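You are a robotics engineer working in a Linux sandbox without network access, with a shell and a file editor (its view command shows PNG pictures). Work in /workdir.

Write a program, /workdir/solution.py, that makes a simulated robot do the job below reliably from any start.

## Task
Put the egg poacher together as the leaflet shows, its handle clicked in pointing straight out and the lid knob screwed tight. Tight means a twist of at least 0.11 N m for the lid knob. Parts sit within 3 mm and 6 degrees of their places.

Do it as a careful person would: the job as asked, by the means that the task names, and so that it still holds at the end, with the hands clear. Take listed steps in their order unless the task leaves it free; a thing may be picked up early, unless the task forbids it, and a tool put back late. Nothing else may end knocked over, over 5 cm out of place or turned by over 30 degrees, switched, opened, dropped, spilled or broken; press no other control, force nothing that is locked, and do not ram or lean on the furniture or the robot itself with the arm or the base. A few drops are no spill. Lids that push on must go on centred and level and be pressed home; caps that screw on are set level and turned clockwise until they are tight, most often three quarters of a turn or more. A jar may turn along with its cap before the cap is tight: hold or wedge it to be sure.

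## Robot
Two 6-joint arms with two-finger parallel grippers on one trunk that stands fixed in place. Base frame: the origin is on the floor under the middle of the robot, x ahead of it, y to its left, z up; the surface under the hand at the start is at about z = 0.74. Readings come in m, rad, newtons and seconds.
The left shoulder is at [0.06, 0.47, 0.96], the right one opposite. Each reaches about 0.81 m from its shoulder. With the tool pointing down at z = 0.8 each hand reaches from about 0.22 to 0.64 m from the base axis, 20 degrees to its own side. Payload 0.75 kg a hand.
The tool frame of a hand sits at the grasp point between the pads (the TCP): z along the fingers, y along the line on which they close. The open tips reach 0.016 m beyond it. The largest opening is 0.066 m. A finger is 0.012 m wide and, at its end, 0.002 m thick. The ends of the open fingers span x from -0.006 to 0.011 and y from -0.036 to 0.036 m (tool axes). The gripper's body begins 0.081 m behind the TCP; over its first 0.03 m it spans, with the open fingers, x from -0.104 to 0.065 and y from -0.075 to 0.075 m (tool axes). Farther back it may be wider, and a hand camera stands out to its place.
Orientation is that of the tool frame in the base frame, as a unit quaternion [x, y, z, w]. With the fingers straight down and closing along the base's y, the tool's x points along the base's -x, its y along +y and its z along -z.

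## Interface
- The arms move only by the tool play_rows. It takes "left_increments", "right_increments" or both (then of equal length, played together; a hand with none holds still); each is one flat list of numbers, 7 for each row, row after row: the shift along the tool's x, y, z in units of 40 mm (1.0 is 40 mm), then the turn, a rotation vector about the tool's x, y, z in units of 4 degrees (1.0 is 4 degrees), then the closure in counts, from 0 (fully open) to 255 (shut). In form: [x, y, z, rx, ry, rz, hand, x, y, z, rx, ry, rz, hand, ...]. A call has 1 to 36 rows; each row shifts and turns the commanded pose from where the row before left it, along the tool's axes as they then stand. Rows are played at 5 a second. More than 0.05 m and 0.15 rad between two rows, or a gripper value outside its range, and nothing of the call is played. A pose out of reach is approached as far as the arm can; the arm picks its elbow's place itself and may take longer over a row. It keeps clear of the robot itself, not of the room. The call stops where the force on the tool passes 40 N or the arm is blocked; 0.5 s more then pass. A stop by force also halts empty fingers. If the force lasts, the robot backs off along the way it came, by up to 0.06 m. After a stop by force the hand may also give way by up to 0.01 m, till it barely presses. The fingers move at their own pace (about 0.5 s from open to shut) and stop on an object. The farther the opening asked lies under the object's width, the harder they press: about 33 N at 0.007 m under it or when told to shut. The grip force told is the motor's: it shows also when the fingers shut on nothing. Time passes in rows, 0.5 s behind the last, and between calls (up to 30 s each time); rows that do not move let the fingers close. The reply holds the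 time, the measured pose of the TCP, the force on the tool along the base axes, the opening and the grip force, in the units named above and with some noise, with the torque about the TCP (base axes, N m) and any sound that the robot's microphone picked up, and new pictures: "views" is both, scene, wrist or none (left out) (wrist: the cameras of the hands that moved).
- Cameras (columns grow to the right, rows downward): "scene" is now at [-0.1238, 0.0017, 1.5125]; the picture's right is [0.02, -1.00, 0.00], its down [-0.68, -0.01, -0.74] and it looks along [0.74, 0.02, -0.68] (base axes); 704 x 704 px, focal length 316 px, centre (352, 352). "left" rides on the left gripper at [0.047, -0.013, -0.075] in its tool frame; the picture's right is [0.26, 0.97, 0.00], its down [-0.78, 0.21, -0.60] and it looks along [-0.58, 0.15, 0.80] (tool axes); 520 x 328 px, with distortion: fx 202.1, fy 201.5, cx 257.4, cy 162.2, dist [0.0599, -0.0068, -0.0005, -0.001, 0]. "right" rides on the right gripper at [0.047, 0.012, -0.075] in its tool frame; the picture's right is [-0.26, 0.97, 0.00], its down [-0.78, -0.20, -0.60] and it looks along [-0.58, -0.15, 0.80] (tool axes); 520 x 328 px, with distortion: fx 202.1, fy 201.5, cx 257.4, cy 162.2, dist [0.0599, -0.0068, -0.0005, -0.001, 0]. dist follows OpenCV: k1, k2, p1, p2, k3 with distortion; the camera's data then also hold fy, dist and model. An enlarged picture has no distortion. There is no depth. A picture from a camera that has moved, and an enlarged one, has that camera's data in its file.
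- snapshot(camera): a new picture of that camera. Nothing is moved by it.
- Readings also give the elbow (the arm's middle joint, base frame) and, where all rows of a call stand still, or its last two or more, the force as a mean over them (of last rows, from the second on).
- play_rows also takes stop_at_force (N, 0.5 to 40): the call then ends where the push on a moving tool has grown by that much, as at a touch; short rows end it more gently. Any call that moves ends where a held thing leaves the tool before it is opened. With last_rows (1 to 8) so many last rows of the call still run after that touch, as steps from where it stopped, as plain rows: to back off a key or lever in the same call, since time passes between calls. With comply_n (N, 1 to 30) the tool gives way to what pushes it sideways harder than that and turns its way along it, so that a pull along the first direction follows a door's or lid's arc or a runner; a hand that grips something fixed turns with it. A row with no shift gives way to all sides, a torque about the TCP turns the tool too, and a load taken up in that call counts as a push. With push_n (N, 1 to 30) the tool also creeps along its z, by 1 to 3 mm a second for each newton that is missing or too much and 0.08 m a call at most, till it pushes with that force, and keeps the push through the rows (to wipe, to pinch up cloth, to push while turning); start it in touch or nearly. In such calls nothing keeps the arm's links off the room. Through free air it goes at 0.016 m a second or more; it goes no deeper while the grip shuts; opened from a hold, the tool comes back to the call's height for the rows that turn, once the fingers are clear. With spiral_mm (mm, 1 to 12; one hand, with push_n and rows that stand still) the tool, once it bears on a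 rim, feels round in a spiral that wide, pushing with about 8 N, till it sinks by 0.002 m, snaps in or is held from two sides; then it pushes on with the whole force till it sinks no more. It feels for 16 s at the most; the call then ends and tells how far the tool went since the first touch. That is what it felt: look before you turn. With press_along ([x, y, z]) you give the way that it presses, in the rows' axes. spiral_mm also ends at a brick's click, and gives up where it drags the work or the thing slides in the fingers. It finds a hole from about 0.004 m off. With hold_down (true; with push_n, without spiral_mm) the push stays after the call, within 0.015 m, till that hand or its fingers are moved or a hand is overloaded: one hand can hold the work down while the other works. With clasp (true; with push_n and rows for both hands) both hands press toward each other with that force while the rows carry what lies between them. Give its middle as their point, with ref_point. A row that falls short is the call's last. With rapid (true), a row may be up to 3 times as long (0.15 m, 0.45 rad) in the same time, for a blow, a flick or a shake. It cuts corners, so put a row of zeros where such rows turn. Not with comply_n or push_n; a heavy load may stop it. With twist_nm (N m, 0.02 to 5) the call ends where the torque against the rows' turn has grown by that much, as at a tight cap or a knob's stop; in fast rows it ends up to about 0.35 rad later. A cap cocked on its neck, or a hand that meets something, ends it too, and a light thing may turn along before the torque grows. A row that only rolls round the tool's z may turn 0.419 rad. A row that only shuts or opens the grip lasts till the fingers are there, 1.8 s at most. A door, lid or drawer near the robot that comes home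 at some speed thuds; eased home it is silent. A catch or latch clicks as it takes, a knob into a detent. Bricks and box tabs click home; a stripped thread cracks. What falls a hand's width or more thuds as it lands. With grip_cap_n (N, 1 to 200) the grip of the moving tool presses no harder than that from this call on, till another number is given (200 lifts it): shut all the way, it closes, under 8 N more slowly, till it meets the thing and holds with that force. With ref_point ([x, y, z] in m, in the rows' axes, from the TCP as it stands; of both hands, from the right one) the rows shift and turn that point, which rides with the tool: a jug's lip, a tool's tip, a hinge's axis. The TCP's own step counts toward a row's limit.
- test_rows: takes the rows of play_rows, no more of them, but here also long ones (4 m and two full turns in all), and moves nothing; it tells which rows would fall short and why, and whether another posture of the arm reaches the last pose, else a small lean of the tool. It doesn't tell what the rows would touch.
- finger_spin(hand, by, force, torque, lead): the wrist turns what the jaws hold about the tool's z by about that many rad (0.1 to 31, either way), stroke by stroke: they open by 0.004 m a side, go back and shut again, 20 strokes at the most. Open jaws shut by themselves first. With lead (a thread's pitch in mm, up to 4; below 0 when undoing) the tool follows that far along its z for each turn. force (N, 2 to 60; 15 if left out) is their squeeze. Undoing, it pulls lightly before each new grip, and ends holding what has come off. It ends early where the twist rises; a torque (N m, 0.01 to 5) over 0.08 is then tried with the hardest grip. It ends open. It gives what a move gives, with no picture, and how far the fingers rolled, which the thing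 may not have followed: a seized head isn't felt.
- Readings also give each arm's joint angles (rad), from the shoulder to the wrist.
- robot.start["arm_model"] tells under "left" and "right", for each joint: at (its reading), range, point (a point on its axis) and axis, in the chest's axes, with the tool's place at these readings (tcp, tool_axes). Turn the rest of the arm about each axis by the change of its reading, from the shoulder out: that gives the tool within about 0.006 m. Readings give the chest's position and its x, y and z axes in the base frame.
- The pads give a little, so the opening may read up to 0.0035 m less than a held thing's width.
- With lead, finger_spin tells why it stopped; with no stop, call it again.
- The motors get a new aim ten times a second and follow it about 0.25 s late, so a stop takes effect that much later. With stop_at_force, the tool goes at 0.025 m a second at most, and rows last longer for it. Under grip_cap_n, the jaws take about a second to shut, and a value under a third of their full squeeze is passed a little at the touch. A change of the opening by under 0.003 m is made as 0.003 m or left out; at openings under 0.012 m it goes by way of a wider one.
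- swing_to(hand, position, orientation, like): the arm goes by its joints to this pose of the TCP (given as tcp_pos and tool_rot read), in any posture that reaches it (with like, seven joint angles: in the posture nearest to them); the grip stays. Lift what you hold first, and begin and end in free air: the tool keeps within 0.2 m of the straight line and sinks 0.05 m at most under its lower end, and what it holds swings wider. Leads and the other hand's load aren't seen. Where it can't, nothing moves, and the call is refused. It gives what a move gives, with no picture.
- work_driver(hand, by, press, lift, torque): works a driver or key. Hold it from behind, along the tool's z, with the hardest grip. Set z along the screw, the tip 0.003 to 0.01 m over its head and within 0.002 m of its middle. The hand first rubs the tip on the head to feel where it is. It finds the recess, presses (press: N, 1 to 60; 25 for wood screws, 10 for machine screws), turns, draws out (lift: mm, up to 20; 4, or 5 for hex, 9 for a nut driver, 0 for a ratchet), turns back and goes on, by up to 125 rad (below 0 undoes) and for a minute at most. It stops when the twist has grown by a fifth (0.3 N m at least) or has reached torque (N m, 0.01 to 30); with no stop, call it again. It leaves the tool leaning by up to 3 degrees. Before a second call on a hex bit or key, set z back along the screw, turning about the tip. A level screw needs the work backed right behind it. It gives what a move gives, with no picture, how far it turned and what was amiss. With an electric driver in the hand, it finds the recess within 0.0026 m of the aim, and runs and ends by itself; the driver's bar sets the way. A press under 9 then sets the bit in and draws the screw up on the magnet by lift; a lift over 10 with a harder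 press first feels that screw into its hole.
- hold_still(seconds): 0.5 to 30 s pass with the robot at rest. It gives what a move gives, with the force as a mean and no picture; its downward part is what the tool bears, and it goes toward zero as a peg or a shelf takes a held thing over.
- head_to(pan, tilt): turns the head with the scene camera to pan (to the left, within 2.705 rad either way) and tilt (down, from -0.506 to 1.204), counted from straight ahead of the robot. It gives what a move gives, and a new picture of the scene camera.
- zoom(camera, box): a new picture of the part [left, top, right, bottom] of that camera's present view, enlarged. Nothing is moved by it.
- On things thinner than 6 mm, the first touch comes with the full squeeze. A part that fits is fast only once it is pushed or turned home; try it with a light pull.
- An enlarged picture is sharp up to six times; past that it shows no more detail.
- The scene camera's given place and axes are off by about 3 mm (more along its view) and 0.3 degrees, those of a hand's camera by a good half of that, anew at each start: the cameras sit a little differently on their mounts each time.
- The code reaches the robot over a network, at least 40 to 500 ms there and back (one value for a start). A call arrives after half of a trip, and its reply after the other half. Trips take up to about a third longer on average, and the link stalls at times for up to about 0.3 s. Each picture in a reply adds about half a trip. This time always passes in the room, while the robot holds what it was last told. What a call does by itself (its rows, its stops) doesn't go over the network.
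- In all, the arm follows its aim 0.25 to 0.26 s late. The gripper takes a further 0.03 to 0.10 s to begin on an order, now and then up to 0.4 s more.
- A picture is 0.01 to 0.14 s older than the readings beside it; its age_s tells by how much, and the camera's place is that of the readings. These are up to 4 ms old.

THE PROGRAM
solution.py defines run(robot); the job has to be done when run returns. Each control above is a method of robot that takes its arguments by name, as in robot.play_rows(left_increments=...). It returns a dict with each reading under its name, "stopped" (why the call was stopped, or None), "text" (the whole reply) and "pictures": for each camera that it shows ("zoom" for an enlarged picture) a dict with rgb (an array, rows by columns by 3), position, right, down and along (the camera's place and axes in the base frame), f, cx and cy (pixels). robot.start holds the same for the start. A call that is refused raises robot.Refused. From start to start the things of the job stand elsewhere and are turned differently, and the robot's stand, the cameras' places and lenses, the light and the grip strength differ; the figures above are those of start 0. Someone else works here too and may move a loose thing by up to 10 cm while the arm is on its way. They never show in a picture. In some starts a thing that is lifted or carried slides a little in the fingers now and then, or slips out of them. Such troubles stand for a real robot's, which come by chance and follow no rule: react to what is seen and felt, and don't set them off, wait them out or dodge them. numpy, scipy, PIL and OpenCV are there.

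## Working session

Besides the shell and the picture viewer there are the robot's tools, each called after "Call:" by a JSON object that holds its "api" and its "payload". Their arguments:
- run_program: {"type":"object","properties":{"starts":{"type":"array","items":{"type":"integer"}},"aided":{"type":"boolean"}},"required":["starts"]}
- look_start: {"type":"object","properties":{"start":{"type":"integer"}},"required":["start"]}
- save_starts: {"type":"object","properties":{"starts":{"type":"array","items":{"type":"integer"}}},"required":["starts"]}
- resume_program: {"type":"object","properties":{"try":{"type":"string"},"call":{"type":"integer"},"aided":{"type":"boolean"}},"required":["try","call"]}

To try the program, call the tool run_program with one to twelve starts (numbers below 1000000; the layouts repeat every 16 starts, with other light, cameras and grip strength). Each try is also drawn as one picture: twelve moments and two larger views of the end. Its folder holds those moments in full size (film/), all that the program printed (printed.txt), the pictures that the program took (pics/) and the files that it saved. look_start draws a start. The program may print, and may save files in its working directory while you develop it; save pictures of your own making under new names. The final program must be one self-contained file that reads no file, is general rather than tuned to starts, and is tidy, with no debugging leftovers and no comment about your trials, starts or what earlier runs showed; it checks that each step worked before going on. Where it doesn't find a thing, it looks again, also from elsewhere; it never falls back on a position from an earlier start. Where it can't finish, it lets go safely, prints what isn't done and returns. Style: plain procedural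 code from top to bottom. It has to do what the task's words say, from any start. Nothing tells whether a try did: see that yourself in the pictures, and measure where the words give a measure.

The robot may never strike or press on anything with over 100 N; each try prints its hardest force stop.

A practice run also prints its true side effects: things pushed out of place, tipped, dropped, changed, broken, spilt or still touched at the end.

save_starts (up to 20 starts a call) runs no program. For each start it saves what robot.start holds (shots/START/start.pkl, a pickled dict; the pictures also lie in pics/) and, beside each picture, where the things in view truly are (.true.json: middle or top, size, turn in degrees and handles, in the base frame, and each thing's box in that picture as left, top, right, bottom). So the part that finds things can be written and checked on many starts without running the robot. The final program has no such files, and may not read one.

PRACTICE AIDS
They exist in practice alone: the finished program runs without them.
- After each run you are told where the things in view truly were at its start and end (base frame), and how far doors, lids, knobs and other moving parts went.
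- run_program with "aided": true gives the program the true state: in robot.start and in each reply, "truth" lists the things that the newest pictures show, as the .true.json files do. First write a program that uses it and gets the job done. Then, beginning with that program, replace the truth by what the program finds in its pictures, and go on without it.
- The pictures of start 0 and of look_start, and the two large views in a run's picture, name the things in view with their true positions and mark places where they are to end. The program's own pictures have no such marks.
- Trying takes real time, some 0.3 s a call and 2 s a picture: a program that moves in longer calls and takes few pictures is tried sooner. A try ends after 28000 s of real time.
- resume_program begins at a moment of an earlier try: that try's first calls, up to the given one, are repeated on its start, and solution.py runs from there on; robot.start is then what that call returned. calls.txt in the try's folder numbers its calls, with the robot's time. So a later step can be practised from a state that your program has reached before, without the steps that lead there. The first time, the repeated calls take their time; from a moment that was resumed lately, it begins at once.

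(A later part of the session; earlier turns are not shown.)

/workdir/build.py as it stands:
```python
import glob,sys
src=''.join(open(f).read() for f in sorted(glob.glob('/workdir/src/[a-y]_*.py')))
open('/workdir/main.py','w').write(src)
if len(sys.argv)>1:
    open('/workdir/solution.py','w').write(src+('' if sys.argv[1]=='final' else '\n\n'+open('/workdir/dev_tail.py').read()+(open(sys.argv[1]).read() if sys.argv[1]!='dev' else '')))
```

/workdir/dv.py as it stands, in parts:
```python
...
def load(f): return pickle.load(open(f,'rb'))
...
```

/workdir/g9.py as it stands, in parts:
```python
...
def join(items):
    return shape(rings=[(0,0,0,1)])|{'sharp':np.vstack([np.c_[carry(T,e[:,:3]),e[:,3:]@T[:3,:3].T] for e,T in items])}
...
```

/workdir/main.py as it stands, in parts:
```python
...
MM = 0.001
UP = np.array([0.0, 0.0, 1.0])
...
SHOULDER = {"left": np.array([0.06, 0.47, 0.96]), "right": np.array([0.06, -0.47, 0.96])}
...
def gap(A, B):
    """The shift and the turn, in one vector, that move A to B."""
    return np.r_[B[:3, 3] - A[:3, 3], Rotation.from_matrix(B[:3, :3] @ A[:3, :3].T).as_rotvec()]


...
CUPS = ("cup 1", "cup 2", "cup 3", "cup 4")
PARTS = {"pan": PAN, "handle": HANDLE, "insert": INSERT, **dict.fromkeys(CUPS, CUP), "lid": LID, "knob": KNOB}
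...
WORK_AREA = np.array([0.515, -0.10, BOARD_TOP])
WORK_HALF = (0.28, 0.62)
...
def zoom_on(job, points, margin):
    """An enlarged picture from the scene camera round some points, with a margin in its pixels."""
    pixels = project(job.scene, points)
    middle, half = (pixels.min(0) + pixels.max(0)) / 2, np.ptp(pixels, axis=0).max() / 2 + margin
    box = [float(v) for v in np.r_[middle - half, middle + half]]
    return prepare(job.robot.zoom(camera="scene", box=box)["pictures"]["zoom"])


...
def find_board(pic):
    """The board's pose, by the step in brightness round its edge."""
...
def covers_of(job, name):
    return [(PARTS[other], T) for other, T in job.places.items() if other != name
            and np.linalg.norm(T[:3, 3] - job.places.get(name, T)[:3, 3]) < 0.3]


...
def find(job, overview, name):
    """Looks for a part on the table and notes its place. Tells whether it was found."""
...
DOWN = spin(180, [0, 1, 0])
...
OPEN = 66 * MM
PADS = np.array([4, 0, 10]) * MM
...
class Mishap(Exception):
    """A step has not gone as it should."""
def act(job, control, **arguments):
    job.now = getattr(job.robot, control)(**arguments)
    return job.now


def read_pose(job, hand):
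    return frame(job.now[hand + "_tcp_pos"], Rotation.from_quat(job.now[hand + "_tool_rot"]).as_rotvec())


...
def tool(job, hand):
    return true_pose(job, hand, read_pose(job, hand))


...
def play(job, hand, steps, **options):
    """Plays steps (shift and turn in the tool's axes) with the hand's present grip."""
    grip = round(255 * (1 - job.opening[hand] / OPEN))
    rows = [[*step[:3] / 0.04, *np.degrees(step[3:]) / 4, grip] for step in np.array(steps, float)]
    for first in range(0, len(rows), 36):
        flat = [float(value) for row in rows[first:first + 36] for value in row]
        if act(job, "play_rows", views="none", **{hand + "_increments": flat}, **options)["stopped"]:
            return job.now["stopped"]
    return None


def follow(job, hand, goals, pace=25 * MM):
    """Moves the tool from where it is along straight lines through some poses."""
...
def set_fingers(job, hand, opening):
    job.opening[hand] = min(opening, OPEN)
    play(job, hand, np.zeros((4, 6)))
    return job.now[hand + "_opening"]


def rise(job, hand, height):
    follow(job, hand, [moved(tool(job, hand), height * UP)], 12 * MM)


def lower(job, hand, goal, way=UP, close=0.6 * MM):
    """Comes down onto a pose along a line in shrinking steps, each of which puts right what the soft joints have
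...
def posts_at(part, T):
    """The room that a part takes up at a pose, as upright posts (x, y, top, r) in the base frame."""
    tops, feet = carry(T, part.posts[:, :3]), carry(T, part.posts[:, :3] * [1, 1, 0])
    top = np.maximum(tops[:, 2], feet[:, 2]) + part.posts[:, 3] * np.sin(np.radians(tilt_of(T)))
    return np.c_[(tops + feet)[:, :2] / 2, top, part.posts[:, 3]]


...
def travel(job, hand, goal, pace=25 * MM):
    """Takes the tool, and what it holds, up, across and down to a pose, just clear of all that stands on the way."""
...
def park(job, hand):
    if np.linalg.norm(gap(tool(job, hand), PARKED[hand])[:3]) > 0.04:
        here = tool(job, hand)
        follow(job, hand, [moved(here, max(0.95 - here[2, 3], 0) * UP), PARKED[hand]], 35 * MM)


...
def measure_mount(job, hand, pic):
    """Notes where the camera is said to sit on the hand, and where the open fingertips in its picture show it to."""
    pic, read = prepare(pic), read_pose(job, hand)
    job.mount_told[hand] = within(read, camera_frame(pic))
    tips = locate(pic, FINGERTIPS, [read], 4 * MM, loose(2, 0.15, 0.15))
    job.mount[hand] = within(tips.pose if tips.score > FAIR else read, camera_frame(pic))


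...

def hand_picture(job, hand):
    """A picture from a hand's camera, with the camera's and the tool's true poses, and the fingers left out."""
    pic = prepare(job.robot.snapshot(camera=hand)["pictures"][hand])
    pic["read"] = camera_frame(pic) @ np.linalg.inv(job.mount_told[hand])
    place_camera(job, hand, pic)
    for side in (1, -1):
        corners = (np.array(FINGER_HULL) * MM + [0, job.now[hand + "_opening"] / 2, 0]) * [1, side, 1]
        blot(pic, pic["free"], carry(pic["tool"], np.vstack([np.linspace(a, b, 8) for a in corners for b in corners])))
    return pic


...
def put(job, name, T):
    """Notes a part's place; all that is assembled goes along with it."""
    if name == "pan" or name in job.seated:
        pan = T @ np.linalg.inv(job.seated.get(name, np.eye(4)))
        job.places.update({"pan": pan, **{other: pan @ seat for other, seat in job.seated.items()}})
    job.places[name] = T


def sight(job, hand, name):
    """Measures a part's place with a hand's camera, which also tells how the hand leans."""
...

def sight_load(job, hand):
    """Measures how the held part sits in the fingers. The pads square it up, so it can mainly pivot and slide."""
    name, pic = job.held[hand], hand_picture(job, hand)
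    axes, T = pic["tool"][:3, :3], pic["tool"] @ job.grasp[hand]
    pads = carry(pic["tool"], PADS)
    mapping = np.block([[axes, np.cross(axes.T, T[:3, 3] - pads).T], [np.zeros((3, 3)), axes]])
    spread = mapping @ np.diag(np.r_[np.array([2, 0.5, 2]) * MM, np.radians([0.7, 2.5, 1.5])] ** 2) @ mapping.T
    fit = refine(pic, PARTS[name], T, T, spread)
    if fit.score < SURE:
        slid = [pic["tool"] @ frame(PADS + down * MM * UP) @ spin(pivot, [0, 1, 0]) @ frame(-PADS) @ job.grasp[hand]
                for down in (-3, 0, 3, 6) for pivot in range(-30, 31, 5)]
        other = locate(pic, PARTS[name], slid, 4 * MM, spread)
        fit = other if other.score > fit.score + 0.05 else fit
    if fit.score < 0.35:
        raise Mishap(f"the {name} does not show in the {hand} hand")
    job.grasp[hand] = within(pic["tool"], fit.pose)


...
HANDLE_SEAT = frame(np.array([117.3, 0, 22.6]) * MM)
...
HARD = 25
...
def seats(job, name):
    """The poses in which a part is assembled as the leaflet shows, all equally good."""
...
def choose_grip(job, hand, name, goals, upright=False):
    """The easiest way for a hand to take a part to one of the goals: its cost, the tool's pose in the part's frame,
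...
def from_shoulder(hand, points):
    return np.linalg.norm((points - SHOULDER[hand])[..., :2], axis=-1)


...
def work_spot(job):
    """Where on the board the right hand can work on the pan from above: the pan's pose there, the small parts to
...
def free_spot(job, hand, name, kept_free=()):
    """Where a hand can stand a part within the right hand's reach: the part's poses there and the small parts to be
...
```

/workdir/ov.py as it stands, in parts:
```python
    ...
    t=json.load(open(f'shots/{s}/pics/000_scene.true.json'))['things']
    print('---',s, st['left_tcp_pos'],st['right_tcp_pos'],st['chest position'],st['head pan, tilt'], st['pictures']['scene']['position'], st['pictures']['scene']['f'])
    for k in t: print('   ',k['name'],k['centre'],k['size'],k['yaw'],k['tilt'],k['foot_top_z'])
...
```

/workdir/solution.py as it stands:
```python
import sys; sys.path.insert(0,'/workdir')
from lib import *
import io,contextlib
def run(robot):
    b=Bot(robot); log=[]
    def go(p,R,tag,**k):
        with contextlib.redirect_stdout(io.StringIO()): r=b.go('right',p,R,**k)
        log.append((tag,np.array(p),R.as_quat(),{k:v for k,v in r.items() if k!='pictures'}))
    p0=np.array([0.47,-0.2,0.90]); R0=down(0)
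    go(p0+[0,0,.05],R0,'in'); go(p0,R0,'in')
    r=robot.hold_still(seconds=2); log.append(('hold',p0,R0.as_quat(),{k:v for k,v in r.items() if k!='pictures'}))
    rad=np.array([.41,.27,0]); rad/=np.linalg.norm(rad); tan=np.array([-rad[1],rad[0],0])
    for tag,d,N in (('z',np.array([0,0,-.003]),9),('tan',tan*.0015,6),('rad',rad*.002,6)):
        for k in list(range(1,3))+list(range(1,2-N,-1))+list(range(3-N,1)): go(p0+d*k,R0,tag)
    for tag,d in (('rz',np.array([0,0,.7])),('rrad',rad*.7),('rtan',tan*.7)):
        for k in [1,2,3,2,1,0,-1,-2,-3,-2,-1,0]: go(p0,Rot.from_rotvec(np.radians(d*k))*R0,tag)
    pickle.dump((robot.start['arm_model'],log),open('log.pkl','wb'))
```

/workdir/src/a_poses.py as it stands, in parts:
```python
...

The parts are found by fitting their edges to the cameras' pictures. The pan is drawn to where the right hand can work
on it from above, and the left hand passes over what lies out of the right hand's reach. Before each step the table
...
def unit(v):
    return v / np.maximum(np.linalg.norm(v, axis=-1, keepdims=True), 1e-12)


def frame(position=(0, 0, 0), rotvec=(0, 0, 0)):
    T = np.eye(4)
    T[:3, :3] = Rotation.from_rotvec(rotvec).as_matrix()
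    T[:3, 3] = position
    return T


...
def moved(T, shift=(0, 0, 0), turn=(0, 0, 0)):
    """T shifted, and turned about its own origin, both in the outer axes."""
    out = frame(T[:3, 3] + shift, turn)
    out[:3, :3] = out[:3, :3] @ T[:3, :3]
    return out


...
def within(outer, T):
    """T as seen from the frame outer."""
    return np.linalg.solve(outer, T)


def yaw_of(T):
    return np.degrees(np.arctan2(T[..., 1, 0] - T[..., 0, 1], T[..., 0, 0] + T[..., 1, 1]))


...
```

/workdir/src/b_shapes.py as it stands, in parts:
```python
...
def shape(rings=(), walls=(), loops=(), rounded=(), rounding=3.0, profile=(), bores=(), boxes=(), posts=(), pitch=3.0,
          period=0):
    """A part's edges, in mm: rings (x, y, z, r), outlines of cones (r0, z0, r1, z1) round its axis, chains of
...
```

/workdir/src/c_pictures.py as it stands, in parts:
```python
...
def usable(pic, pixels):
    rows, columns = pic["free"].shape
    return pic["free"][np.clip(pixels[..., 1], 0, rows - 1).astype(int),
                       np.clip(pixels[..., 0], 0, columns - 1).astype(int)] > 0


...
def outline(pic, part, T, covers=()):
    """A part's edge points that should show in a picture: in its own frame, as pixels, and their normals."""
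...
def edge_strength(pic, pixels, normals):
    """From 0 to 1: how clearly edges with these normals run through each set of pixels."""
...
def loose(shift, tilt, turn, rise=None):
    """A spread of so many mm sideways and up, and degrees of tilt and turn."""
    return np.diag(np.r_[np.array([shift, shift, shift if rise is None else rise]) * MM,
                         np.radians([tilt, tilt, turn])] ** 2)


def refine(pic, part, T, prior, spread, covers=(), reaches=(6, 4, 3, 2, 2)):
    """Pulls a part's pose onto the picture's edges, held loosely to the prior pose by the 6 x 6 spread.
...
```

View /workdir/start0/pics/000_scene.png

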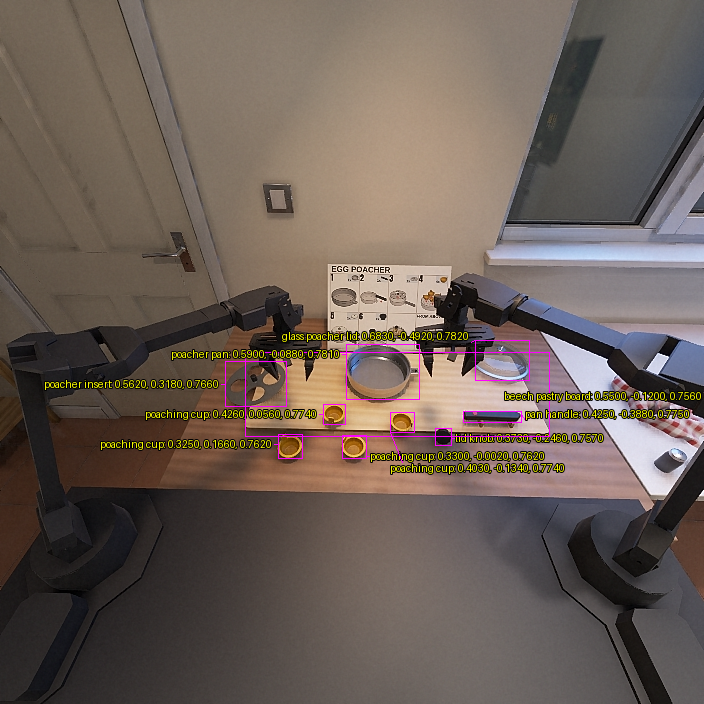

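```bash
cd /workdir && cat > src/g_handling.py <<'EOF'


# ---------------------------------------------------------------- taking and placing

def way_out(T):
    """The way up out of a grip at a pose of the tool, along the gap between the fingers."""
    return unit(UP - T[2, 1] * T[:3, 1])


def take_hold(job, hand, name, goals, upright=False):
    """Looks at a part from close by and grips it in a way that suits one of the goals. Tells which goal."""
    job.opening[hand] = OPEN
    for _ in range(3):
        grip, assumed = choose_grip(job, hand, name, goals, upright), job.places[name]
        travel(job, hand, assumed @ grip.pose @ frame(-65 * MM * UP))
        sight(job, hand, name)
        if np.linalg.norm(gap(assumed, job.places[name])[3:]) < np.radians(10):
            break
    T = job.places[name] @ grip.pose
    follow(job, hand, [moved(T, 30 * MM * unit(way_out(T) - T[:3, 2]))], 10 * MM)
    sight(job, hand, name)
    T = job.places[name] @ grip.pose
    set_fingers(job, hand, grip.width + 16 * MM)
    if lower(job, hand, T, way_out(T)) > 3 * MM:
        raise Mishap(f"the {hand} hand does not get down to the {name}")
    opening = set_fingers(job, hand, 0.0)
    if not -5.5 * MM < opening - grip.width < 2.5 * MM:
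        raise Mishap(f"the {hand} hand has missed the {name}")
    job.held[hand] = name
    job.grasp[hand] = frame(within(tool(job, hand), T)[:3, 3] * [1, 0, 1]) @ np.linalg.inv(grip.pose)
    return grip.goal


def pick_up(job, hand, name, goals, upright=False):
    goal = take_hold(job, hand, name, goals, upright)
    rise(job, hand, 60 * MM)
    sight_load(job, hand)
    return goal


def holding(job, hand, T):
    """The tool's pose that puts what it holds at T."""
    return T @ np.linalg.inv(job.grasp[hand])


def bear_down(job, hand, most):
    """Lets the tool sink, by so much at most, till it is borne with a few newtons."""
    start = tool(job, hand)
    for _ in range(int(most / (3 * MM))):
        before = tool(job, hand)
        follow(job, hand, [moved(before, -10 * MM * UP)], 4 * MM)
        sunk = before[2, 3] - tool(job, hand)[2, 3]
        if sunk < 3 * MM or start[2, 3] - before[2, 3] + sunk > most:
            break
    follow(job, hand, [moved(tool(job, hand), (10 * MM - sunk) * UP)])


def let_go(job, hand):
    """Opens the fingers a little and draws them up and away."""
    name, T = job.held[hand], tool(job, hand)
    if name:
        job.places[name], job.held[hand] = T @ job.grasp[hand], None
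    set_fingers(job, hand, job.now[hand + "_opening"] + 16 * MM)
    follow(job, hand, [moved(T, 40 * MM * way_out(T)), moved(T, 40 * MM * way_out(T) + 30 * MM * UP)], 12 * MM)
    job.opening[hand] = OPEN


def set_down(job, hand, goal):
    """Stands what a hand holds on the table."""
    travel(job, hand, moved(holding(job, hand, goal), 35 * MM * UP))
    sight_load(job, hand)
    lower(job, hand, moved(holding(job, hand, goal), 8 * MM * UP), close=2 * MM)
    bear_down(job, hand, 24 * MM)
    let_go(job, hand)


def shift(job, name, kept_free=()):
    """Stands a part where the right hand can easily take it, or first clears that place."""
    choices = []
    for hand in ("right", "left"):
        goals, crowd = free_spot(job, hand, name, kept_free)
        grip = choose_grip(job, hand, name, goals)
        choices.append((grip.cost, hand, goals, crowd))
    _, hand, goals, crowd = min(choices)
    if crowd:
        shift(job, crowd[0], posts_at(PARTS[name], goals[0]))
    else:
        set_down(job, hand, pick_up(job, hand, name, goals))


def draw_pan(job, goal):
    """Slides the pan over the board by its rim."""
    take_hold(job, "right", "pan", goal[None])
    way = gap(job.places["pan"], goal)[:3] * [1, 1, 0]
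    end = moved(tool(job, "right"), way)
    count = 1 + int(np.linalg.norm(way) / (30 * MM))
    for k in range(count):
        follow(job, "right", [moved(end, way * ((k + 1) / count - 1))], 8 * MM)
    let_go(job, "right")
EOF
cat > src/h_steps.py <<'EOF'


# ---------------------------------------------------------------- the leaflet's steps

def base_of(name):
    """The part that a part is put onto."""
    return "insert" if name in CUPS else "lid" if name == "knob" else "pan"


def bring_over_seat(job, name):
    """Fetches a part with the right hand and holds it just over its seat. Tells the seat.
    The empty hand looks at the seat first, in the posture in which it will come back with the part."""
    base, upright = base_of(name), name == "knob"
    grip = choose_grip(job, "right", name, seats(job, name), upright)
    seat = within(job.places[base], grip.goal)
    for height in (85 * MM, 50 * MM):
        travel(job, "right", moved(job.places[base] @ seat @ grip.pose, height * UP))
        sight(job, "right", base)
    lean = job.lean["right"]
    pick_up(job, "right", name, (job.places[base] @ seat)[None], upright)
    job.lean["right"] = lean
    seat = job.places[base] @ seat
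    travel(job, "right", moved(holding(job, "right", seat), (MOUTH[name] + 25 * MM) * UP))
    sight_load(job, "right")
    lower(job, "right", moved(holding(job, "right", seat), (MOUTH[name] + 3 * MM) * UP))
    return seat


MOUTH = {"handle": 12.4 * MM, "insert": 15.5 * MM, **dict.fromkeys(CUPS, 20 * MM), "lid": 7 * MM, "knob": 12 * MM}


def height_over(job, seat):
    return (tool(job, "right") @ job.grasp["right"])[2, 3] - seat[2, 3]


def lay_in(job, name):
    """Lays the insert, a cup or the lid into its seat."""
    seat = bring_over_seat(job, name)
    lower(job, "right", moved(holding(job, "right", seat), 3 * MM * UP), close=1 * MM)
    bear_down(job, "right", 12 * MM)
    print("height", height_over(job, seat))
    let_go(job, "right")
    job.seated[name] = within(job.places["pan"], seat)


def fit_handle(job):
    seat = bring_over_seat(job, "handle")
    lower(job, "right", moved(holding(job, "right", seat), 6 * MM * UP), close=1 * MM)
    print("height", height_over(job, seat))
    for force in (10, 18, 26):
        play(job, "right", np.zeros((8, 6)), push_n=force)
        print("height", force, height_over(job, seat), job.now["text"][-300:])
        if "click" in job.now["text"]:
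            break
    let_go(job, "right")
    job.seated["handle"] = HANDLE_SEAT


def screw_on_knob(job):
    seat = bring_over_seat(job, "knob")
    lower(job, "right", moved(holding(job, "right", seat), 6 * MM * UP), close=1 * MM)
    bear_down(job, "right", 12 * MM)
    print("height", height_over(job, seat))
    act(job, "finger_spin", hand="right", by=20, force=15, torque=0.2, lead=1.0)
    print("height", height_over(job, seat), job.now["text"][-400:])
    let_go(job, "right")
    job.seated["knob"] = within(job.places["pan"], seat)


def next_step(job):
    """Does the next thing that the leaflet asks for, or that makes way for it."""
    if from_shoulder("right", job.places["pan"][:3, 3]) > 0.535:
        goal, crowd, kept_free = work_spot(job)
        if crowd:
            return shift(job, crowd[0], kept_free)
        return draw_pan(job, goal)
    name = next(name for name in PARTS if name != "pan" and name not in job.seated)
    choices = [cup for cup in CUPS if cup not in job.seated] if name in CUPS else [name]
    cost, name = min((choose_grip(job, "right", name, seats(job, name), name == "knob").cost, name) for name in choices)
    if cost > HARD:
        shift(job, name)
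    elif name == "handle":
        fit_handle(job)
    elif name == "knob":
        screw_on_knob(job)
    else:
        lay_in(job, name)


def clearness(pic, name, T):
    return edge_strength(pic, *outline(pic, PARTS[name], T)[1:])


def survey(job):
    """Parks the hands and brings the places of all parts up to date."""
    for hand in SHOULDER:
        park(job, hand)
    overview = zoom_on(job, WORK_AREA + np.array([-1, 1])[:, None] * [*WORK_HALF, 0], 0)
    job.board = find_board(overview).pose
    job.places = {name: T for name, (T, clear) in job.surveyed.items()
                  if name not in job.seated and clearness(overview, name, T) > 0.8 * clear}
    for name in ("pan", "insert", "lid", "handle", *CUPS, "knob"):
        if name == "pan" and job.seated:
            job.places[name] = job.surveyed[name][0]
        if name not in job.places and not find(job, overview, name):
            raise Mishap(f"the {name} is not to be seen")
        if name == "pan":
            put(job, "pan", job.places["pan"])
    job.surveyed = {name: (T, clearness(overview, name, T)) for name, T in job.places.items()}


def begin(robot):
    job = SimpleNamespace(robot=robot, now=robot.start, places={}, surveyed={}, seated={}, mount={}, mount_told={},
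                          grasp={}, held=dict.fromkeys(SHOULDER), opening=dict.fromkeys(SHOULDER, OPEN),
                          lean=dict.fromkeys(SHOULDER, np.zeros(2)),
                          lean_spread=dict.fromkeys(SHOULDER, np.radians(4) ** 2 * np.eye(2)))
    for hand in SHOULDER:
        measure_mount(job, hand, robot.start["pictures"][hand])
    job.scene = act(job, "head_to", pan=-0.1, tilt=0.86)["pictures"]["scene"]
    return job


def run(robot):
    job = begin(robot)
    while len(job.seated) < len(PARTS) - 1:
        survey(job)
        next_step(job)
    survey(job)
EOF
cat > dev_tail.py <<'EOF'
# ======================= development only =======================
import pickle, os, sys, time, traceback, functools, copy
sys.path.insert(0, '/workdir')
np.set_printoptions(precision=3, suppress=True, linewidth=200)
_log = open('log.txt', 'w'); _n = [0]; _depth = [0]; _last = {}; _pn = [0]; _t0 = time.time()
os.makedirs('d', exist_ok=True)
def L(*a):
    print('  ' * _depth[0] + ' '.join(str(x) for x in a), file=_log, flush=True)
_print = print
def print(*a):
    L('PRINT', *a); _print(*a)
def _show(T): return f"{np.round(T[:3,3]*1000,1)} yaw {yaw_of(T):.1f} ax {np.round(np.degrees(np.arcsin(T[:2,2])),1)}"
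def _over(pic, items, covers=(), text='', s=1):
    im = np.ascontiguousarray(pic['rgb'][:, :, ::-1]); im = cv2.resize(im, None, fx=s, fy=s, interpolation=cv2.INTER_CUBIC)
    for k, (part, T) in enumerate(items):
        P, u, n = outline(pic, part, T, covers)
        for v, o in zip(u, usable(pic, u)):
            if abs(v).max() < 2000: cv2.circle(im, tuple(int(round(((x + .5) * s - .5) * 16)) for x in v), 10, [(0, 255, 0), (255, 255, 0), (255, 0, 255)][k % 3] if o else (0, 0, 255), -1, cv2.LINE_AA, 4)
    cv2.putText(im, text, (3, im.shape[0] - 6), 0, 0.45, (0, 0, 0), 3); cv2.putText(im, text, (3, im.shape[0] - 6), 0, 0.45, (0, 255, 0), 1)
    return im
def _slim(pic): return {k: v for k, v in pic.items() if k not in ('image', 'tensor')}
def _state(job): return copy.deepcopy({k: v for k, v in vars(job).items() if k not in ('robot',)})
class _Robot:
    def __init__(s, r): s._r = r; s.start = r.start; s.Refused = r.Refused
    def __getattr__(s, name):
        def call(**k):
            _n[0] += 1
            r = getattr(s._r, name)(**k); _last['reply'] = r
            if r.get('truth'): _last['truth'] = r['truth']
            if name in ('zoom', 'snapshot'): return r
            h = 'left' if 'left_increments' in k or k.get('hand') == 'left' else 'right'
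            rows = np.array(k.get(h + '_increments', [0] * 7)).reshape(-1, 7)
            extra = [l for l in r['text'].split('\n') if l.strip() and not l.startswith(('left_', 'right_', 'chest', 'head', 'time'))]
            opt = {a: b for a, b in k.items() if a not in ('views', h + '_increments', 'hand')}
            T = frame(r[h + '_tcp_pos'], Rotation.from_quat(r[h + '_tool_rot']).as_rotvec())
            L(f"#{_n[0]} t{r['time']:.0f} {name[:4]} {h[0]} n{len(rows)} d{np.round(T[:3,:3] @ rows[:, :3].sum(0) * 40, 1)} g{rows[-1, 6]:.0f} -> {_show(T @ DOWN)} F{np.round(r[h + '_ft_force'], 1)} Mz {r[h + '_ft_torque'][2]:.2f} op {r[h + '_opening'] * 1000:.1f}", opt or '', r['stopped'] or '', ' | '.join(extra))
            return r
        return call
def _wrap(name, after=None, before=None):
    f = globals()[name]
    @functools.wraps(f)
    def g(job, *a, **k):
        L('>', name, *[x if isinstance(x, str) else _show(x) if getattr(x, 'shape', 0) == (4, 4) else f'{x:.4f}' if isinstance(x, float) else '' for x in a]); _depth[0] += 1
        st = before(job, *a) if before else None; r = None
        try:
            r = f(job, *a, **k); return r
        finally:
            if after: after(job, st, r, *a)
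            _depth[0] -= 1
    globals()[name] = g
def _keep(name, key):
    f = globals()[name]
    def g(*a, **k):
        _last[key] = f(*a, **k); return _last[key]
    globals()[name] = g
_keep('hand_picture', 'pic'); _keep('zoom_on', 'zoom'); _keep('refine', 'fit')
def _dump(job, st, name, T, tag, pic, covers=()):
    _pn[0] += 1; f = f"d/{_pn[0]:03d}_{tag}_{name.replace(' ', '')}"
    sc = refine(pic, PARTS[name], T, T, loose(.01, .01, .01), covers, (2,)).score
    cv2.imwrite(f + '.jpg', _over(pic, [(PARTS[name], T)], covers, f'{f[2:]} {sc:.2f}'))
    pickle.dump({'pic': _slim(pic), 'job': st, 'T': T, 'now': {k: v for k, v in job.now.items() if k != 'pictures'}, 'truth': _last.get('truth')}, open(f + '.pkl', 'wb'))
    return f'{f} score {sc:.2f}'
def _light(job, *a):
    s = _state(job); s.pop('scene', None); s['now'] = {k: v for k, v in s['now'].items() if k != 'pictures'}; return s
def _a_sight(job, st, r, hand, name, *a):
    T = job.places[name]; d = gap(st['places'][name], T)
    L(_dump(job, st, name, T, 'see', _last['pic'], covers_of(job, name)), _show(T), 'moved', np.round(d[:3] * 1000, 1), np.round(np.degrees(d[3:]), 1), 'lean', np.round(np.degrees(job.lean[hand]), 1))
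def _a_load(job, st, r, hand, *a):
    name = st['held'][hand]; d = gap(frame(-PADS) @ st['grasp'][hand], frame(-PADS) @ job.grasp[hand])
    L(_dump(job, st, name, _last['pic']['tool'] @ job.grasp[hand], 'load', _last['pic']), 'grasp changed', np.round(d[:3] * 1000, 1), np.round(np.degrees(d[3:]), 1))
def _a_exam(job, st, r, ov, name, *a):
    if r is not None: L(_dump(job, st, name, r.pose, 'exam', _last['zoom'], covers_of(job, name)), _show(r.pose), f'{r.score:.2f}')
def _b_survey(job):
    pickle.dump(_state(job), open(f'd/state_{_n[0]}.pkl', 'wb')); L('STATE', _n[0], f'real {time.time() - _t0:.0f}s')
_wrap('sight', _a_sight, _light); _wrap('sight_load', _a_load, _light); _wrap('examine', _a_exam, _light); _wrap('survey', None, _b_survey)
_wrap('lower', lambda job, st, r, *a: L('short', None if r is None else round(r * 1000, 1)))
for _f in ('take_hold', 'bear_down', 'let_go', 'set_down', 'shift', 'draw_pan', 'lay_in', 'fit_handle', 'screw_on_knob', 'bring_over_seat'): _wrap(_f)
_begin = begin
def begin(robot):
    if os.path.exists('/workdir/resume.txt') and robot.start['time'] > 1:
        f = open('/workdir/resume.txt').read().strip(); _n[0] = int(f.split('_')[-1][:-4])
        job = SimpleNamespace(**pickle.load(open(f, 'rb'))); job.robot = robot
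        if 'left_tcp_pos' in robot.start: job.now = robot.start
        return job
    return _begin(robot)
_run = run
def run(robot):
    try: _run(_Robot(robot))
    except Exception: print(traceback.format_exc()[-700:])
    L('END', f'real {time.time() - _t0:.0f}s')
EOF
python3 build.py dev && python3 -c "import main"
```

```text
(no output)
```

Call:
{"api": "run_program", "payload": {"starts": [0], "aided": true}}

```text
start 0: the program crashed; ended at 2 s after 1 calls; force stops 0; side effects: none; picture: runs/009_start0/film.png
truly, at the start (base frame, m): poacher insert middle [0.562, 0.318, 0.766], turned -122.0 degrees; poaching cup middle [0.426, 0.056, 0.774], turned 170.0 degrees; poaching cup middle [0.325, 0.166, 0.762], turned 41.0 degrees; poaching cup middle [0.33, -0.002, 0.762], turned 60.0 degrees; poaching cup middle [0.403, -0.134, 0.774], turned -114.0 degrees; glass poacher lid middle [0.683, -0.492, 0.782], turned -144.0 degrees; lid knob middle [0.373, -0.246, 0.757], turned -115.0 degrees; pan handle middle [0.425, -0.388, 0.775], turned -90.0 degrees; beech pastry board middle [0.55, -0.12, 0.756], turned -90.0 degrees; poacher pan middle [0.59, -0.088, 0.781], turned -90.0 degrees
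truly, at the end (base frame, m): poacher insert middle [0.562, 0.318, 0.766], turned -122.0 degrees; poaching cup middle [0.426, 0.056, 0.774], turned 170.0 degrees; poaching cup middle [0.325, 0.166, 0.762], turned 41.0 degrees; poaching cup middle [0.33, -0.002, 0.762], turned 60.0 degrees; poaching cup middle [0.403, -0.134, 0.774], turned -114.0 degrees; glass poacher lid middle [0.683, -0.492, 0.782], turned -144.0 degrees; lid knob middle [0.373, -0.246, 0.757], turned -115.0 degrees; pan handle middle [0.425, -0.388, 0.775], turned -90.0 degrees; beech pastry board middle [0.55, -0.12, 0.756], turned -90.0 degrees; poacher pan middle [0.59, -0.088, 0.781], turned -90.0 degrees
Traceback (most recent call last):
  File "solution.py", line 1209, in run
    try: _run(_Robot(robot))
         ~~~~^^^^^^^^^^^^^^^
  File "solution.py", line 1115, in run
    job = begin(robot)
  File "solution.py", line 1206, in begin
    return _begin(robot)
  File "solution.py", line 1110, in begin
    job.scene = act(job, "head_to", pan=-0.1, tilt=0.86)["pictures"]["scene"]
                ~~~^^^^^^^^^^^^^^^^^^^^^^^^^^^^^^^^^^^^^
  File "solution.py", line 514, in act
    job.now = getattr(job.robot, control)(**arguments)
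              ~~~~~~~~~~~~~~~~~~~~~~~~~~~^^^^^^^^^^^^^
  File "solution.py", line 1157, in call
    L(f"#{_n[0]} t{r['time']:.0f} {name[:4]} {h[0]} n{len(rows)} d{np.round(T[:3,:3] @ rows[:, :3].sum(0) * 40, 1)} g{rows[-1, 6]:.0f} -> {_show(T @ DOWN)} F{np.round(r[h + '_ft_force'], 1)} Mz {r[h + '_ft_torque'][2]:.2f} op {r[h + '_opening'] * 1000:.1f}", opt or '', r['stopped'] or '', ' | '.join(extra))
    ~^^^^^^^^^^^^^^^^^^^^^^^^^^^^^^^^^^^^^^^^^^^^^^^^^^^^^^^^^^^^^^^^^^^^^^^^^^^^^^^^^^^^^^^^^^^^^^^^^^^^^^^^^^^^^^^^^^^^^^^^^^^^^^^^^^^^^^^^^^^^^^^^^^^^^^^^^^^^^^^^^^^^^^^^^^^^^^^^^^^^^^^^^^^^^^^^^^^^^^^^^^^^^^^^^^^^^^^^^^^^^^^^^^^^^^^^^^^^^^^^^^^^^^^^^^^^^^^^^^^^^^^^^^^^^^^^^^^^^^^^^^^^^^^^^^^^^^^^^^^^^^^
  File "solution.py", line 1129, in L
    print('  ' * _depth[0] + ' '.join(str(x) for x in a), file=_log, flush=True)
    ~~~~~^^^^^^^^^^^^^^^^^^^^^^^^^^^^^^^^^^^^^^^^^^^^^^^^^^^^^^^^^^^^^^^^^^^^^^^
TypeError: print() got an unexpected keyword argument 'file'

During handling of the above exception, another exception occurred:

Traceback (most recent call last):
  File "solution.py", line 1210, in run
    except Exception: print(traceback.format_exc()[-700:])
                      ~~~~~^^^^^^^^^^^^^^^^^^^^^^^^^^^^^^^
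  File "solution.py", line 1132, in print
    L('PRINT', *a); _print(*a)
    ~^^^^^^^^^^^^^
  File "solution.py", line 1129, in L
    print('  ' * _depth[0] + ' '.join(str(x) for x in a), file=_log, flush=True)
    ~~~~~^^^^^^^^^^^^^^^^^^^^^^^^^^^^^^^^^^^^^^^^^^^^^^^^^^^^^^^^^^^^^^^^^^^^^^^
TypeError: print() got an unexpected keyword argument 'file'
```

```bash
cd /workdir && sed -i "s/^    print('  ' \* _depth/    _print('  ' * _depth/" dev_tail.py && sed -i 's/^_print = print/import builtins; _print = builtins.print/' dev_tail.py && python3 build.py dev
```

```text
(no output)
```

Call:
{"api": "run_program", "payload": {"starts": [0], "aided": true}}

```text
start 0: the program ran to its end; ended at 330 s after 188 calls; force stops 1, the hardest at 40 N; side effects: poacher rack is still touched; picture: runs/010_start0/film.png
truly, at the start (base frame, m): poacher insert middle [0.562, 0.318, 0.766], turned -122.0 degrees; poaching cup middle [0.426, 0.056, 0.774], turned 170.0 degrees; poaching cup middle [0.325, 0.166, 0.762], turned 41.0 degrees; poaching cup middle [0.33, -0.002, 0.762], turned 60.0 degrees; poaching cup middle [0.403, -0.134, 0.774], turned -114.0 degrees; glass poacher lid middle [0.683, -0.492, 0.782], turned -144.0 degrees; lid knob middle [0.373, -0.246, 0.757], turned -115.0 degrees; pan handle middle [0.425, -0.388, 0.775], turned -90.0 degrees; beech pastry board middle [0.55, -0.12, 0.756], turned -90.0 degrees; poacher pan middle [0.59, -0.088, 0.781], turned -90.0 degrees
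truly, at the end (base frame, m): poacher insert middle [0.522, -0.215, 0.82], turned -179.0 degrees; poaching cup middle [0.276, -0.08, 0.762], turned 178.0 degrees; poaching cup middle [0.325, 0.166, 0.762], turned 41.0 degrees; poaching cup middle [0.33, -0.002, 0.762], turned 60.0 degrees; poaching cup middle [0.403, -0.134, 0.774], turned -114.0 degrees; glass poacher lid middle [0.683, -0.492, 0.782], turned -144.0 degrees; lid knob middle [0.373, -0.246, 0.757], turned -115.0 degrees; pan handle middle [0.513, -0.402, 0.791], turned -91.0 degrees; poacher pan middle [0.518, -0.231, 0.781], turned -92.0 degrees; beech pastry board middle [0.55, -0.12, 0.756], turned -90.0 degrees; leaflet middle [0.823, -0.112, 0.873], turned -91.0 degrees
height 0.005747708731184575
height 10 0.005550650900355669 113, 0.593, 0.0, 1.606, 0.463, 0.934, -1.726]
right_elbow: [0.276, -0.4459, 1.1749]
right joints allow a turn about the tool's z of: [4.712, -1.222]
chest position: [-0.0004, 0.0003, 0.9599]
chest axes: [[1.0, 0.0, 0.0001], [0.0, 1.0, -0.0003], [-0.0001, 0.0003, 1.0]]
head pan, tilt: [-0.098, 0.859]
height 18 0.005150208724461036 112, 0.593, 0.0, 1.606, 0.463, 0.932, -1.728]
right_elbow: [0.276, -0.4459, 1.1749]
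right joints allow a turn about the tool's z of: [4.712, -1.222]
chest position: [-0.0006, 0.0003, 0.9599]
chest axes: [[1.0, 0.0, 0.0004], [0.0, 1.0, -0.0004], [-0.0004, 0.0004, 1.0]]
head pan, tilt: [-0.098, 0.859]
height 26 -0.008051029990475023 .0, 1.607, 0.459, 0.911, -1.744]
right_elbow: [0.2811, -0.4461, 1.1701]
right joints allow a turn about the tool's z of: [4.712, -1.222]
chest position: [-0.0005, 0.0002, 0.9599]
chest axes: [[1.0, 0.0, 0.0002], [0.0, 1.0, -0.0003], [-0.0002, 0.0003, 1.0]]
head pan, tilt: [-0.098, 0.859]
heard: snap
  r = f(job, *a, **k); return r
  File "solution.py", line 1031, in lay_in
    bear_down(job, "right", 12 * MM)
    ~~~~~~~~~^^^^^^^^^^^^^^^^^^^^^^^
  File "solution.py", line 1167, in g
    r = f(job, *a, **k); return r
  File "solution.py", line 943, in bear_down
    follow(job, hand, [moved(before, -10 * MM * UP)], 4 * MM)
    ~~~~~~^^^^^^^^^^^^^^^^^^^^^^^^^^^^^^^^^^^^^^^^^^^^^^^^^^^
  File "solution.py", line 595, in follow
    raise Mishap(f"the {hand} hand was stopped: {stopped}")
<run_path>.Mishap: the right hand was stopped: stopped in row 4 (right hand): the force on the tool passed its limit at 40 N (the readings are from after the stop); the commanded pose is now the measured one
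```

```bash
cd /workdir && sed -i "s/('left_', 'right_', 'chest', 'head', 'time')/('left_', 'right_', 'chest', 'head', 'time', 'left joints', 'right joints')/" dev_tail.py && sed -E 's/(left|right) joints allow[^]]*\]( \| )?//g' runs/010_start0/log.txt > runs/010_start0/l.txt; grep -v '^ *#' runs/010_start0/l.txt | grep -v '> \(examine\|sight\)' | cut -c1-190 | head -110
```

```text
> survey
  STATE 1 real 2s
    d/001_exam_pan score 0.71 [583.9 -66.3 752.6] yaw -89.8 ax [-0. -0.] 0.71
    d/002_exam_insert score 0.86 [554.9 325.6 754.9] yaw 58.1 ax [0.2 6.3] 0.86
    d/003_exam_lid score 0.71 [ 672.9 -481.   747.9] yaw 0.7 ax [ 5.1 -3.7] 0.71
    d/004_exam_handle score 0.31 [ 713.7 -533.5  751.7] yaw -94.7 ax [-1.   1.2] 0.31
    d/005_exam_handle score 0.93 [ 423.2 -314.2  753.8] yaw -90.2 ax [ 0.3 -0.1] 0.93
    d/006_exam_cup1 score 0.89 [318.1 175.1 742.9] yaw 41.8 ax [ 0.1 -0.3] 0.89
    d/007_exam_cup2 score 0.86 [420.   65.1 752.7] yaw 168.6 ax [ 0.2 -0.3] 0.85
    d/008_exam_cup3 score 0.87 [323.    7.  742.1] yaw 57.2 ax [ 0.1 -0.2] 0.87
    d/009_exam_cup4 score 0.88 [ 397.4 -125.4  751.2] yaw -112.7 ax [ 0.1 -0.1] 0.88
    d/010_exam_knob score 0.70 [ 376.6 -237.4  752.2] yaw -4.6 ax [-55.8   7. ] 0.71
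> draw_pan [ 523.9 -230.3  752.6] yaw -89.8 ax [0. 0.]
  > take_hold right pan 
      d/011_see_pan score 0.75 [590.5 -68.6 754.9] yaw -90.6 ax [0. 0.] moved [ 6.6 -2.3  2.3] [ 0.   0.  -0.8] lean [ 2.  -1.8]
      d/012_see_pan score 0.71 [590.3 -68.8 755.6] yaw -90.6 ax [0. 0.] moved [-0.2 -0.1  0.7] [0. 0. 0.] lean [ 2. -2.]
    > lower right [ 542.8 -156.9  818.6] yaw 0.0 ax [ 0. -0.] 
      short -1.9
  > let_go right
> survey
  STATE 37 real 88s
    d/013_exam_pan score 0.71 [ 517.1 -223.9  752. ] yaw -89.1 ax [ 0. -0.] 0.71
> fit_handle
  > bring_over_seat handle
      d/014_see_pan score 0.67 [ 524.5 -233.8  753.2] yaw -89.7 ax [0. 0.] moved [ 7.4 -9.9  1.1] [ 0.   0.  -0.7] lean [ 2.4 -1.4]
      d/015_see_pan score 0.64 [ 524.  -233.7  753.3] yaw -89.7 ax [0. 0.] moved [-0.4  0.1  0.1] [0.  0.  0.1] lean [ 2.6 -1.3]
    > take_hold right handle  
        d/016_see_handle score 0.84 [ 425.8 -326.1  764.2] yaw -92.5 ax [0. 0.] moved [  2.6 -11.8  10.4] [ 0.   0.  -2.3] lean [ 2.6 -1.3]
        d/017_see_handle score 0.84 [ 425.7 -326.8  764.6] yaw -92.6 ax [0. 0.] moved [-0.2 -0.7  0.3] [ 0.   0.  -0.1] lean [ 2.6 -1.3]
      > lower right [ 425.6 -328.4  796.8] yaw 87.4 ax [ 0.9 20. ] 
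        short -0.4
      d/018_load_handle score 0.68 grasp changed [-0.   0.2 -0.1] [ 0.2 -0.  -0.1]
      d/019_load_handle score 0.72 grasp changed [-0.1  0.1 -0. ] [ 0.1 -0.2 -0.2]
    > lower right [ 525.2 -352.   823.2] yaw 92.0 ax [-0.3 19.8]
      short 2.1
  > lower right [ 525.2 -352.   813.8] yaw 92.0 ax [-0.3 19.8]
    short -0.3
  PRINT height 0.005747708731184575
  PRINT height 10 0.005550650900355669 113, 0.593, 0.0, 1.606, 0.463, 0.934, -1.726]
right_elbow: [0.276, -0.4459, 1.1749]

chest position: [-0.0004, 0.0003, 0.9599]
chest axes: [[1.0, 0.0, 0.0001], [0.0, 1.0, -0.0003], [-0.0001, 0.0003, 1.0]]
head pan, tilt: [-0.098, 0.859]
  PRINT height 18 0.005150208724461036 112, 0.593, 0.0, 1.606, 0.463, 0.932, -1.728]
right_elbow: [0.276, -0.4459, 1.1749]

chest position: [-0.0006, 0.0003, 0.9599]
chest axes: [[1.0, 0.0, 0.0004], [0.0, 1.0, -0.0004], [-0.0004, 0.0004, 1.0]]
head pan, tilt: [-0.098, 0.859]
  PRINT height 26 -0.008051029990475023 .0, 1.607, 0.459, 0.911, -1.744]
right_elbow: [0.2811, -0.4461, 1.1701]

chest position: [-0.0005, 0.0002, 0.9599]
chest axes: [[1.0, 0.0, 0.0002], [0.0, 1.0, -0.0003], [-0.0002, 0.0003, 1.0]]
head pan, tilt: [-0.098, 0.859]
heard: snap
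  > let_go right
> survey
  STATE 89 real 189s
> shift insert
  > shift cup 2 
    > take_hold left cup 2  
        d/020_see_cup2 score 0.87 [426.7  56.8 750.1] yaw -50.4 ax [0. 0.] moved [ 6.6 -8.3 -2.6] [  0.   0. 141.] lean [-0.  -1.5]
        d/021_see_cup2 score 0.85 [423.9  55.4 749.7] yaw 171.5 ax [0. 0.] moved [-2.8 -1.4 -0.4] [  -0.    -0.  -138.1] lean [-0.2 -1.7]
        d/022_see_cup2 score 0.85 [426.7  55.6 751.2] yaw 172.4 ax [0. 0.] moved [2.8 0.2 1.4] [0.  0.  0.9] lean [-0.9 -1.7]
        d/023_see_cup2 score 0.80 [425.4  55.5 750.8] yaw 173.6 ax [0. 0.] moved [-1.3 -0.1 -0.4] [0.  0.  1.2] lean [-0.4 -2.3]
      > lower left [396.3  54.8 797.3] yaw 0.0 ax [-0. -0.] 
        short -1.5
      d/024_load_cup2 score 0.81 grasp changed [ 2.6  0.  -0.6] [-0.1  0.6 -0.7]
    > set_down left [275. -76. 740.] yaw 180.0 ax [0. 0.]
        d/025_load_cup2 score 0.88 grasp changed [ 0.2 -0.1 -0.2] [-0.   0.3 -0.3]
      > lower left [246.3 -82.4 791.7] yaw -107.6 ax [-0.1 -0.8]
        short -0.9
      > bear_down left 0.0240
      > let_go left
> survey
  STATE 126 real 245s
    d/026_exam_cup2 score 0.92 [268.7 -70.7 742. ] yaw 177.4 ax [ 0.2 -0.2] 0.92
> shift insert
  > take_hold left insert  
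      d/027_see_insert score 0.78 [560.8 315.8 751.6] yaw 59.6 ax [0.2 6.6] moved [ 5.9 -9.9 -3.4] [-0.3  0.1  1.5] lean [-0.1 -1.9]
      d/028_see_insert score 0.72 [560.2 314.7 751.2] yaw 59.7 ax [0.2 6.6] moved [-0.5 -1.1 -0.4] [0.  0.  0.2] lean [-0.1 -1.9]
    > lower left [562.5 318.2 781.5] yaw -67.4 ax [ 9.8 -6.5] 
      short -0.4
    d/029_load_insert score 0.82 grasp changed [-0.4  0.1 -0.2] [ 0.1 -1.4 -0.1]
  > set_down left [475.   4. 752.] yaw 15.0 ax [0. 0.]
      d/030_load_insert score 0.81 grasp changed [ 0.   0.1 -0.1] [ 0.1 -0.1  0. ]
    > lower left [476.6   2.  789.6] yaw -42.8 ax [ 6.2 -5.9]
      short 1.0
    > bear_down left 0.0240
    > let_go left
> survey
  STATE 153 real 302s
    d/031_exam_insert score 0.91 [470.3  12.2 755.4] yaw 103.8 ax [ 0.3 -0.3] 0.91
> lay_in insert
  > bring_over_seat insert
      d/032_see_pan score 0.61 [ 515.9 -214.6  752.4] yaw -89.5 ax [0. 0.] moved [-1.1  9.4  0.4] [ 0.   0.  -0.4] lean [ 2.6 -1.3]
      d/033_see_pan score 0.62 [ 516.1 -214.9  753.4] yaw -89.5 ax [0. 0.] moved [ 0.2 -0.3  1. ] [ 0.  0. -0.] lean [ 2.6 -1.3]
    > take_hold right insert  
        d/034_see_insert score 0.80 [473.4   8.9 756.3] yaw 103.5 ax [0. 0.] moved [ 3.  -3.4  0.9] [ 0.   0.  -0.3] lean [ 2.4 -1.3]
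        d/035_see_insert score 0.85 [473.5   8.9 756.2] yaw 103.5 ax [0. 0.] moved [ 0.1  0.1 -0.1] [ 0.  0. -0.] lean [ 2.4 -1.3]
      > lower right [473.7   9.2 787. ] yaw 43.5 ax [14.4 13.6] 
        short -1.5
      d/036_load_insert score 0.84 grasp changed [-0.7  0.1  0.2] [ 0.  -0.8  0.4]
      d/037_load_insert score 0.83 grasp changed [-0.   0.1 -0.1] [ 0.1 -0.1 -0.1]
    > lower right [ 515.9 -215.3  843.4] yaw 31.2 ax [16.3  9.7]
      short -0.9
  > lower right [ 515.9 -215.3  827.9] yaw 31.2 ax [16.3  9.7]
    short 10.4
```

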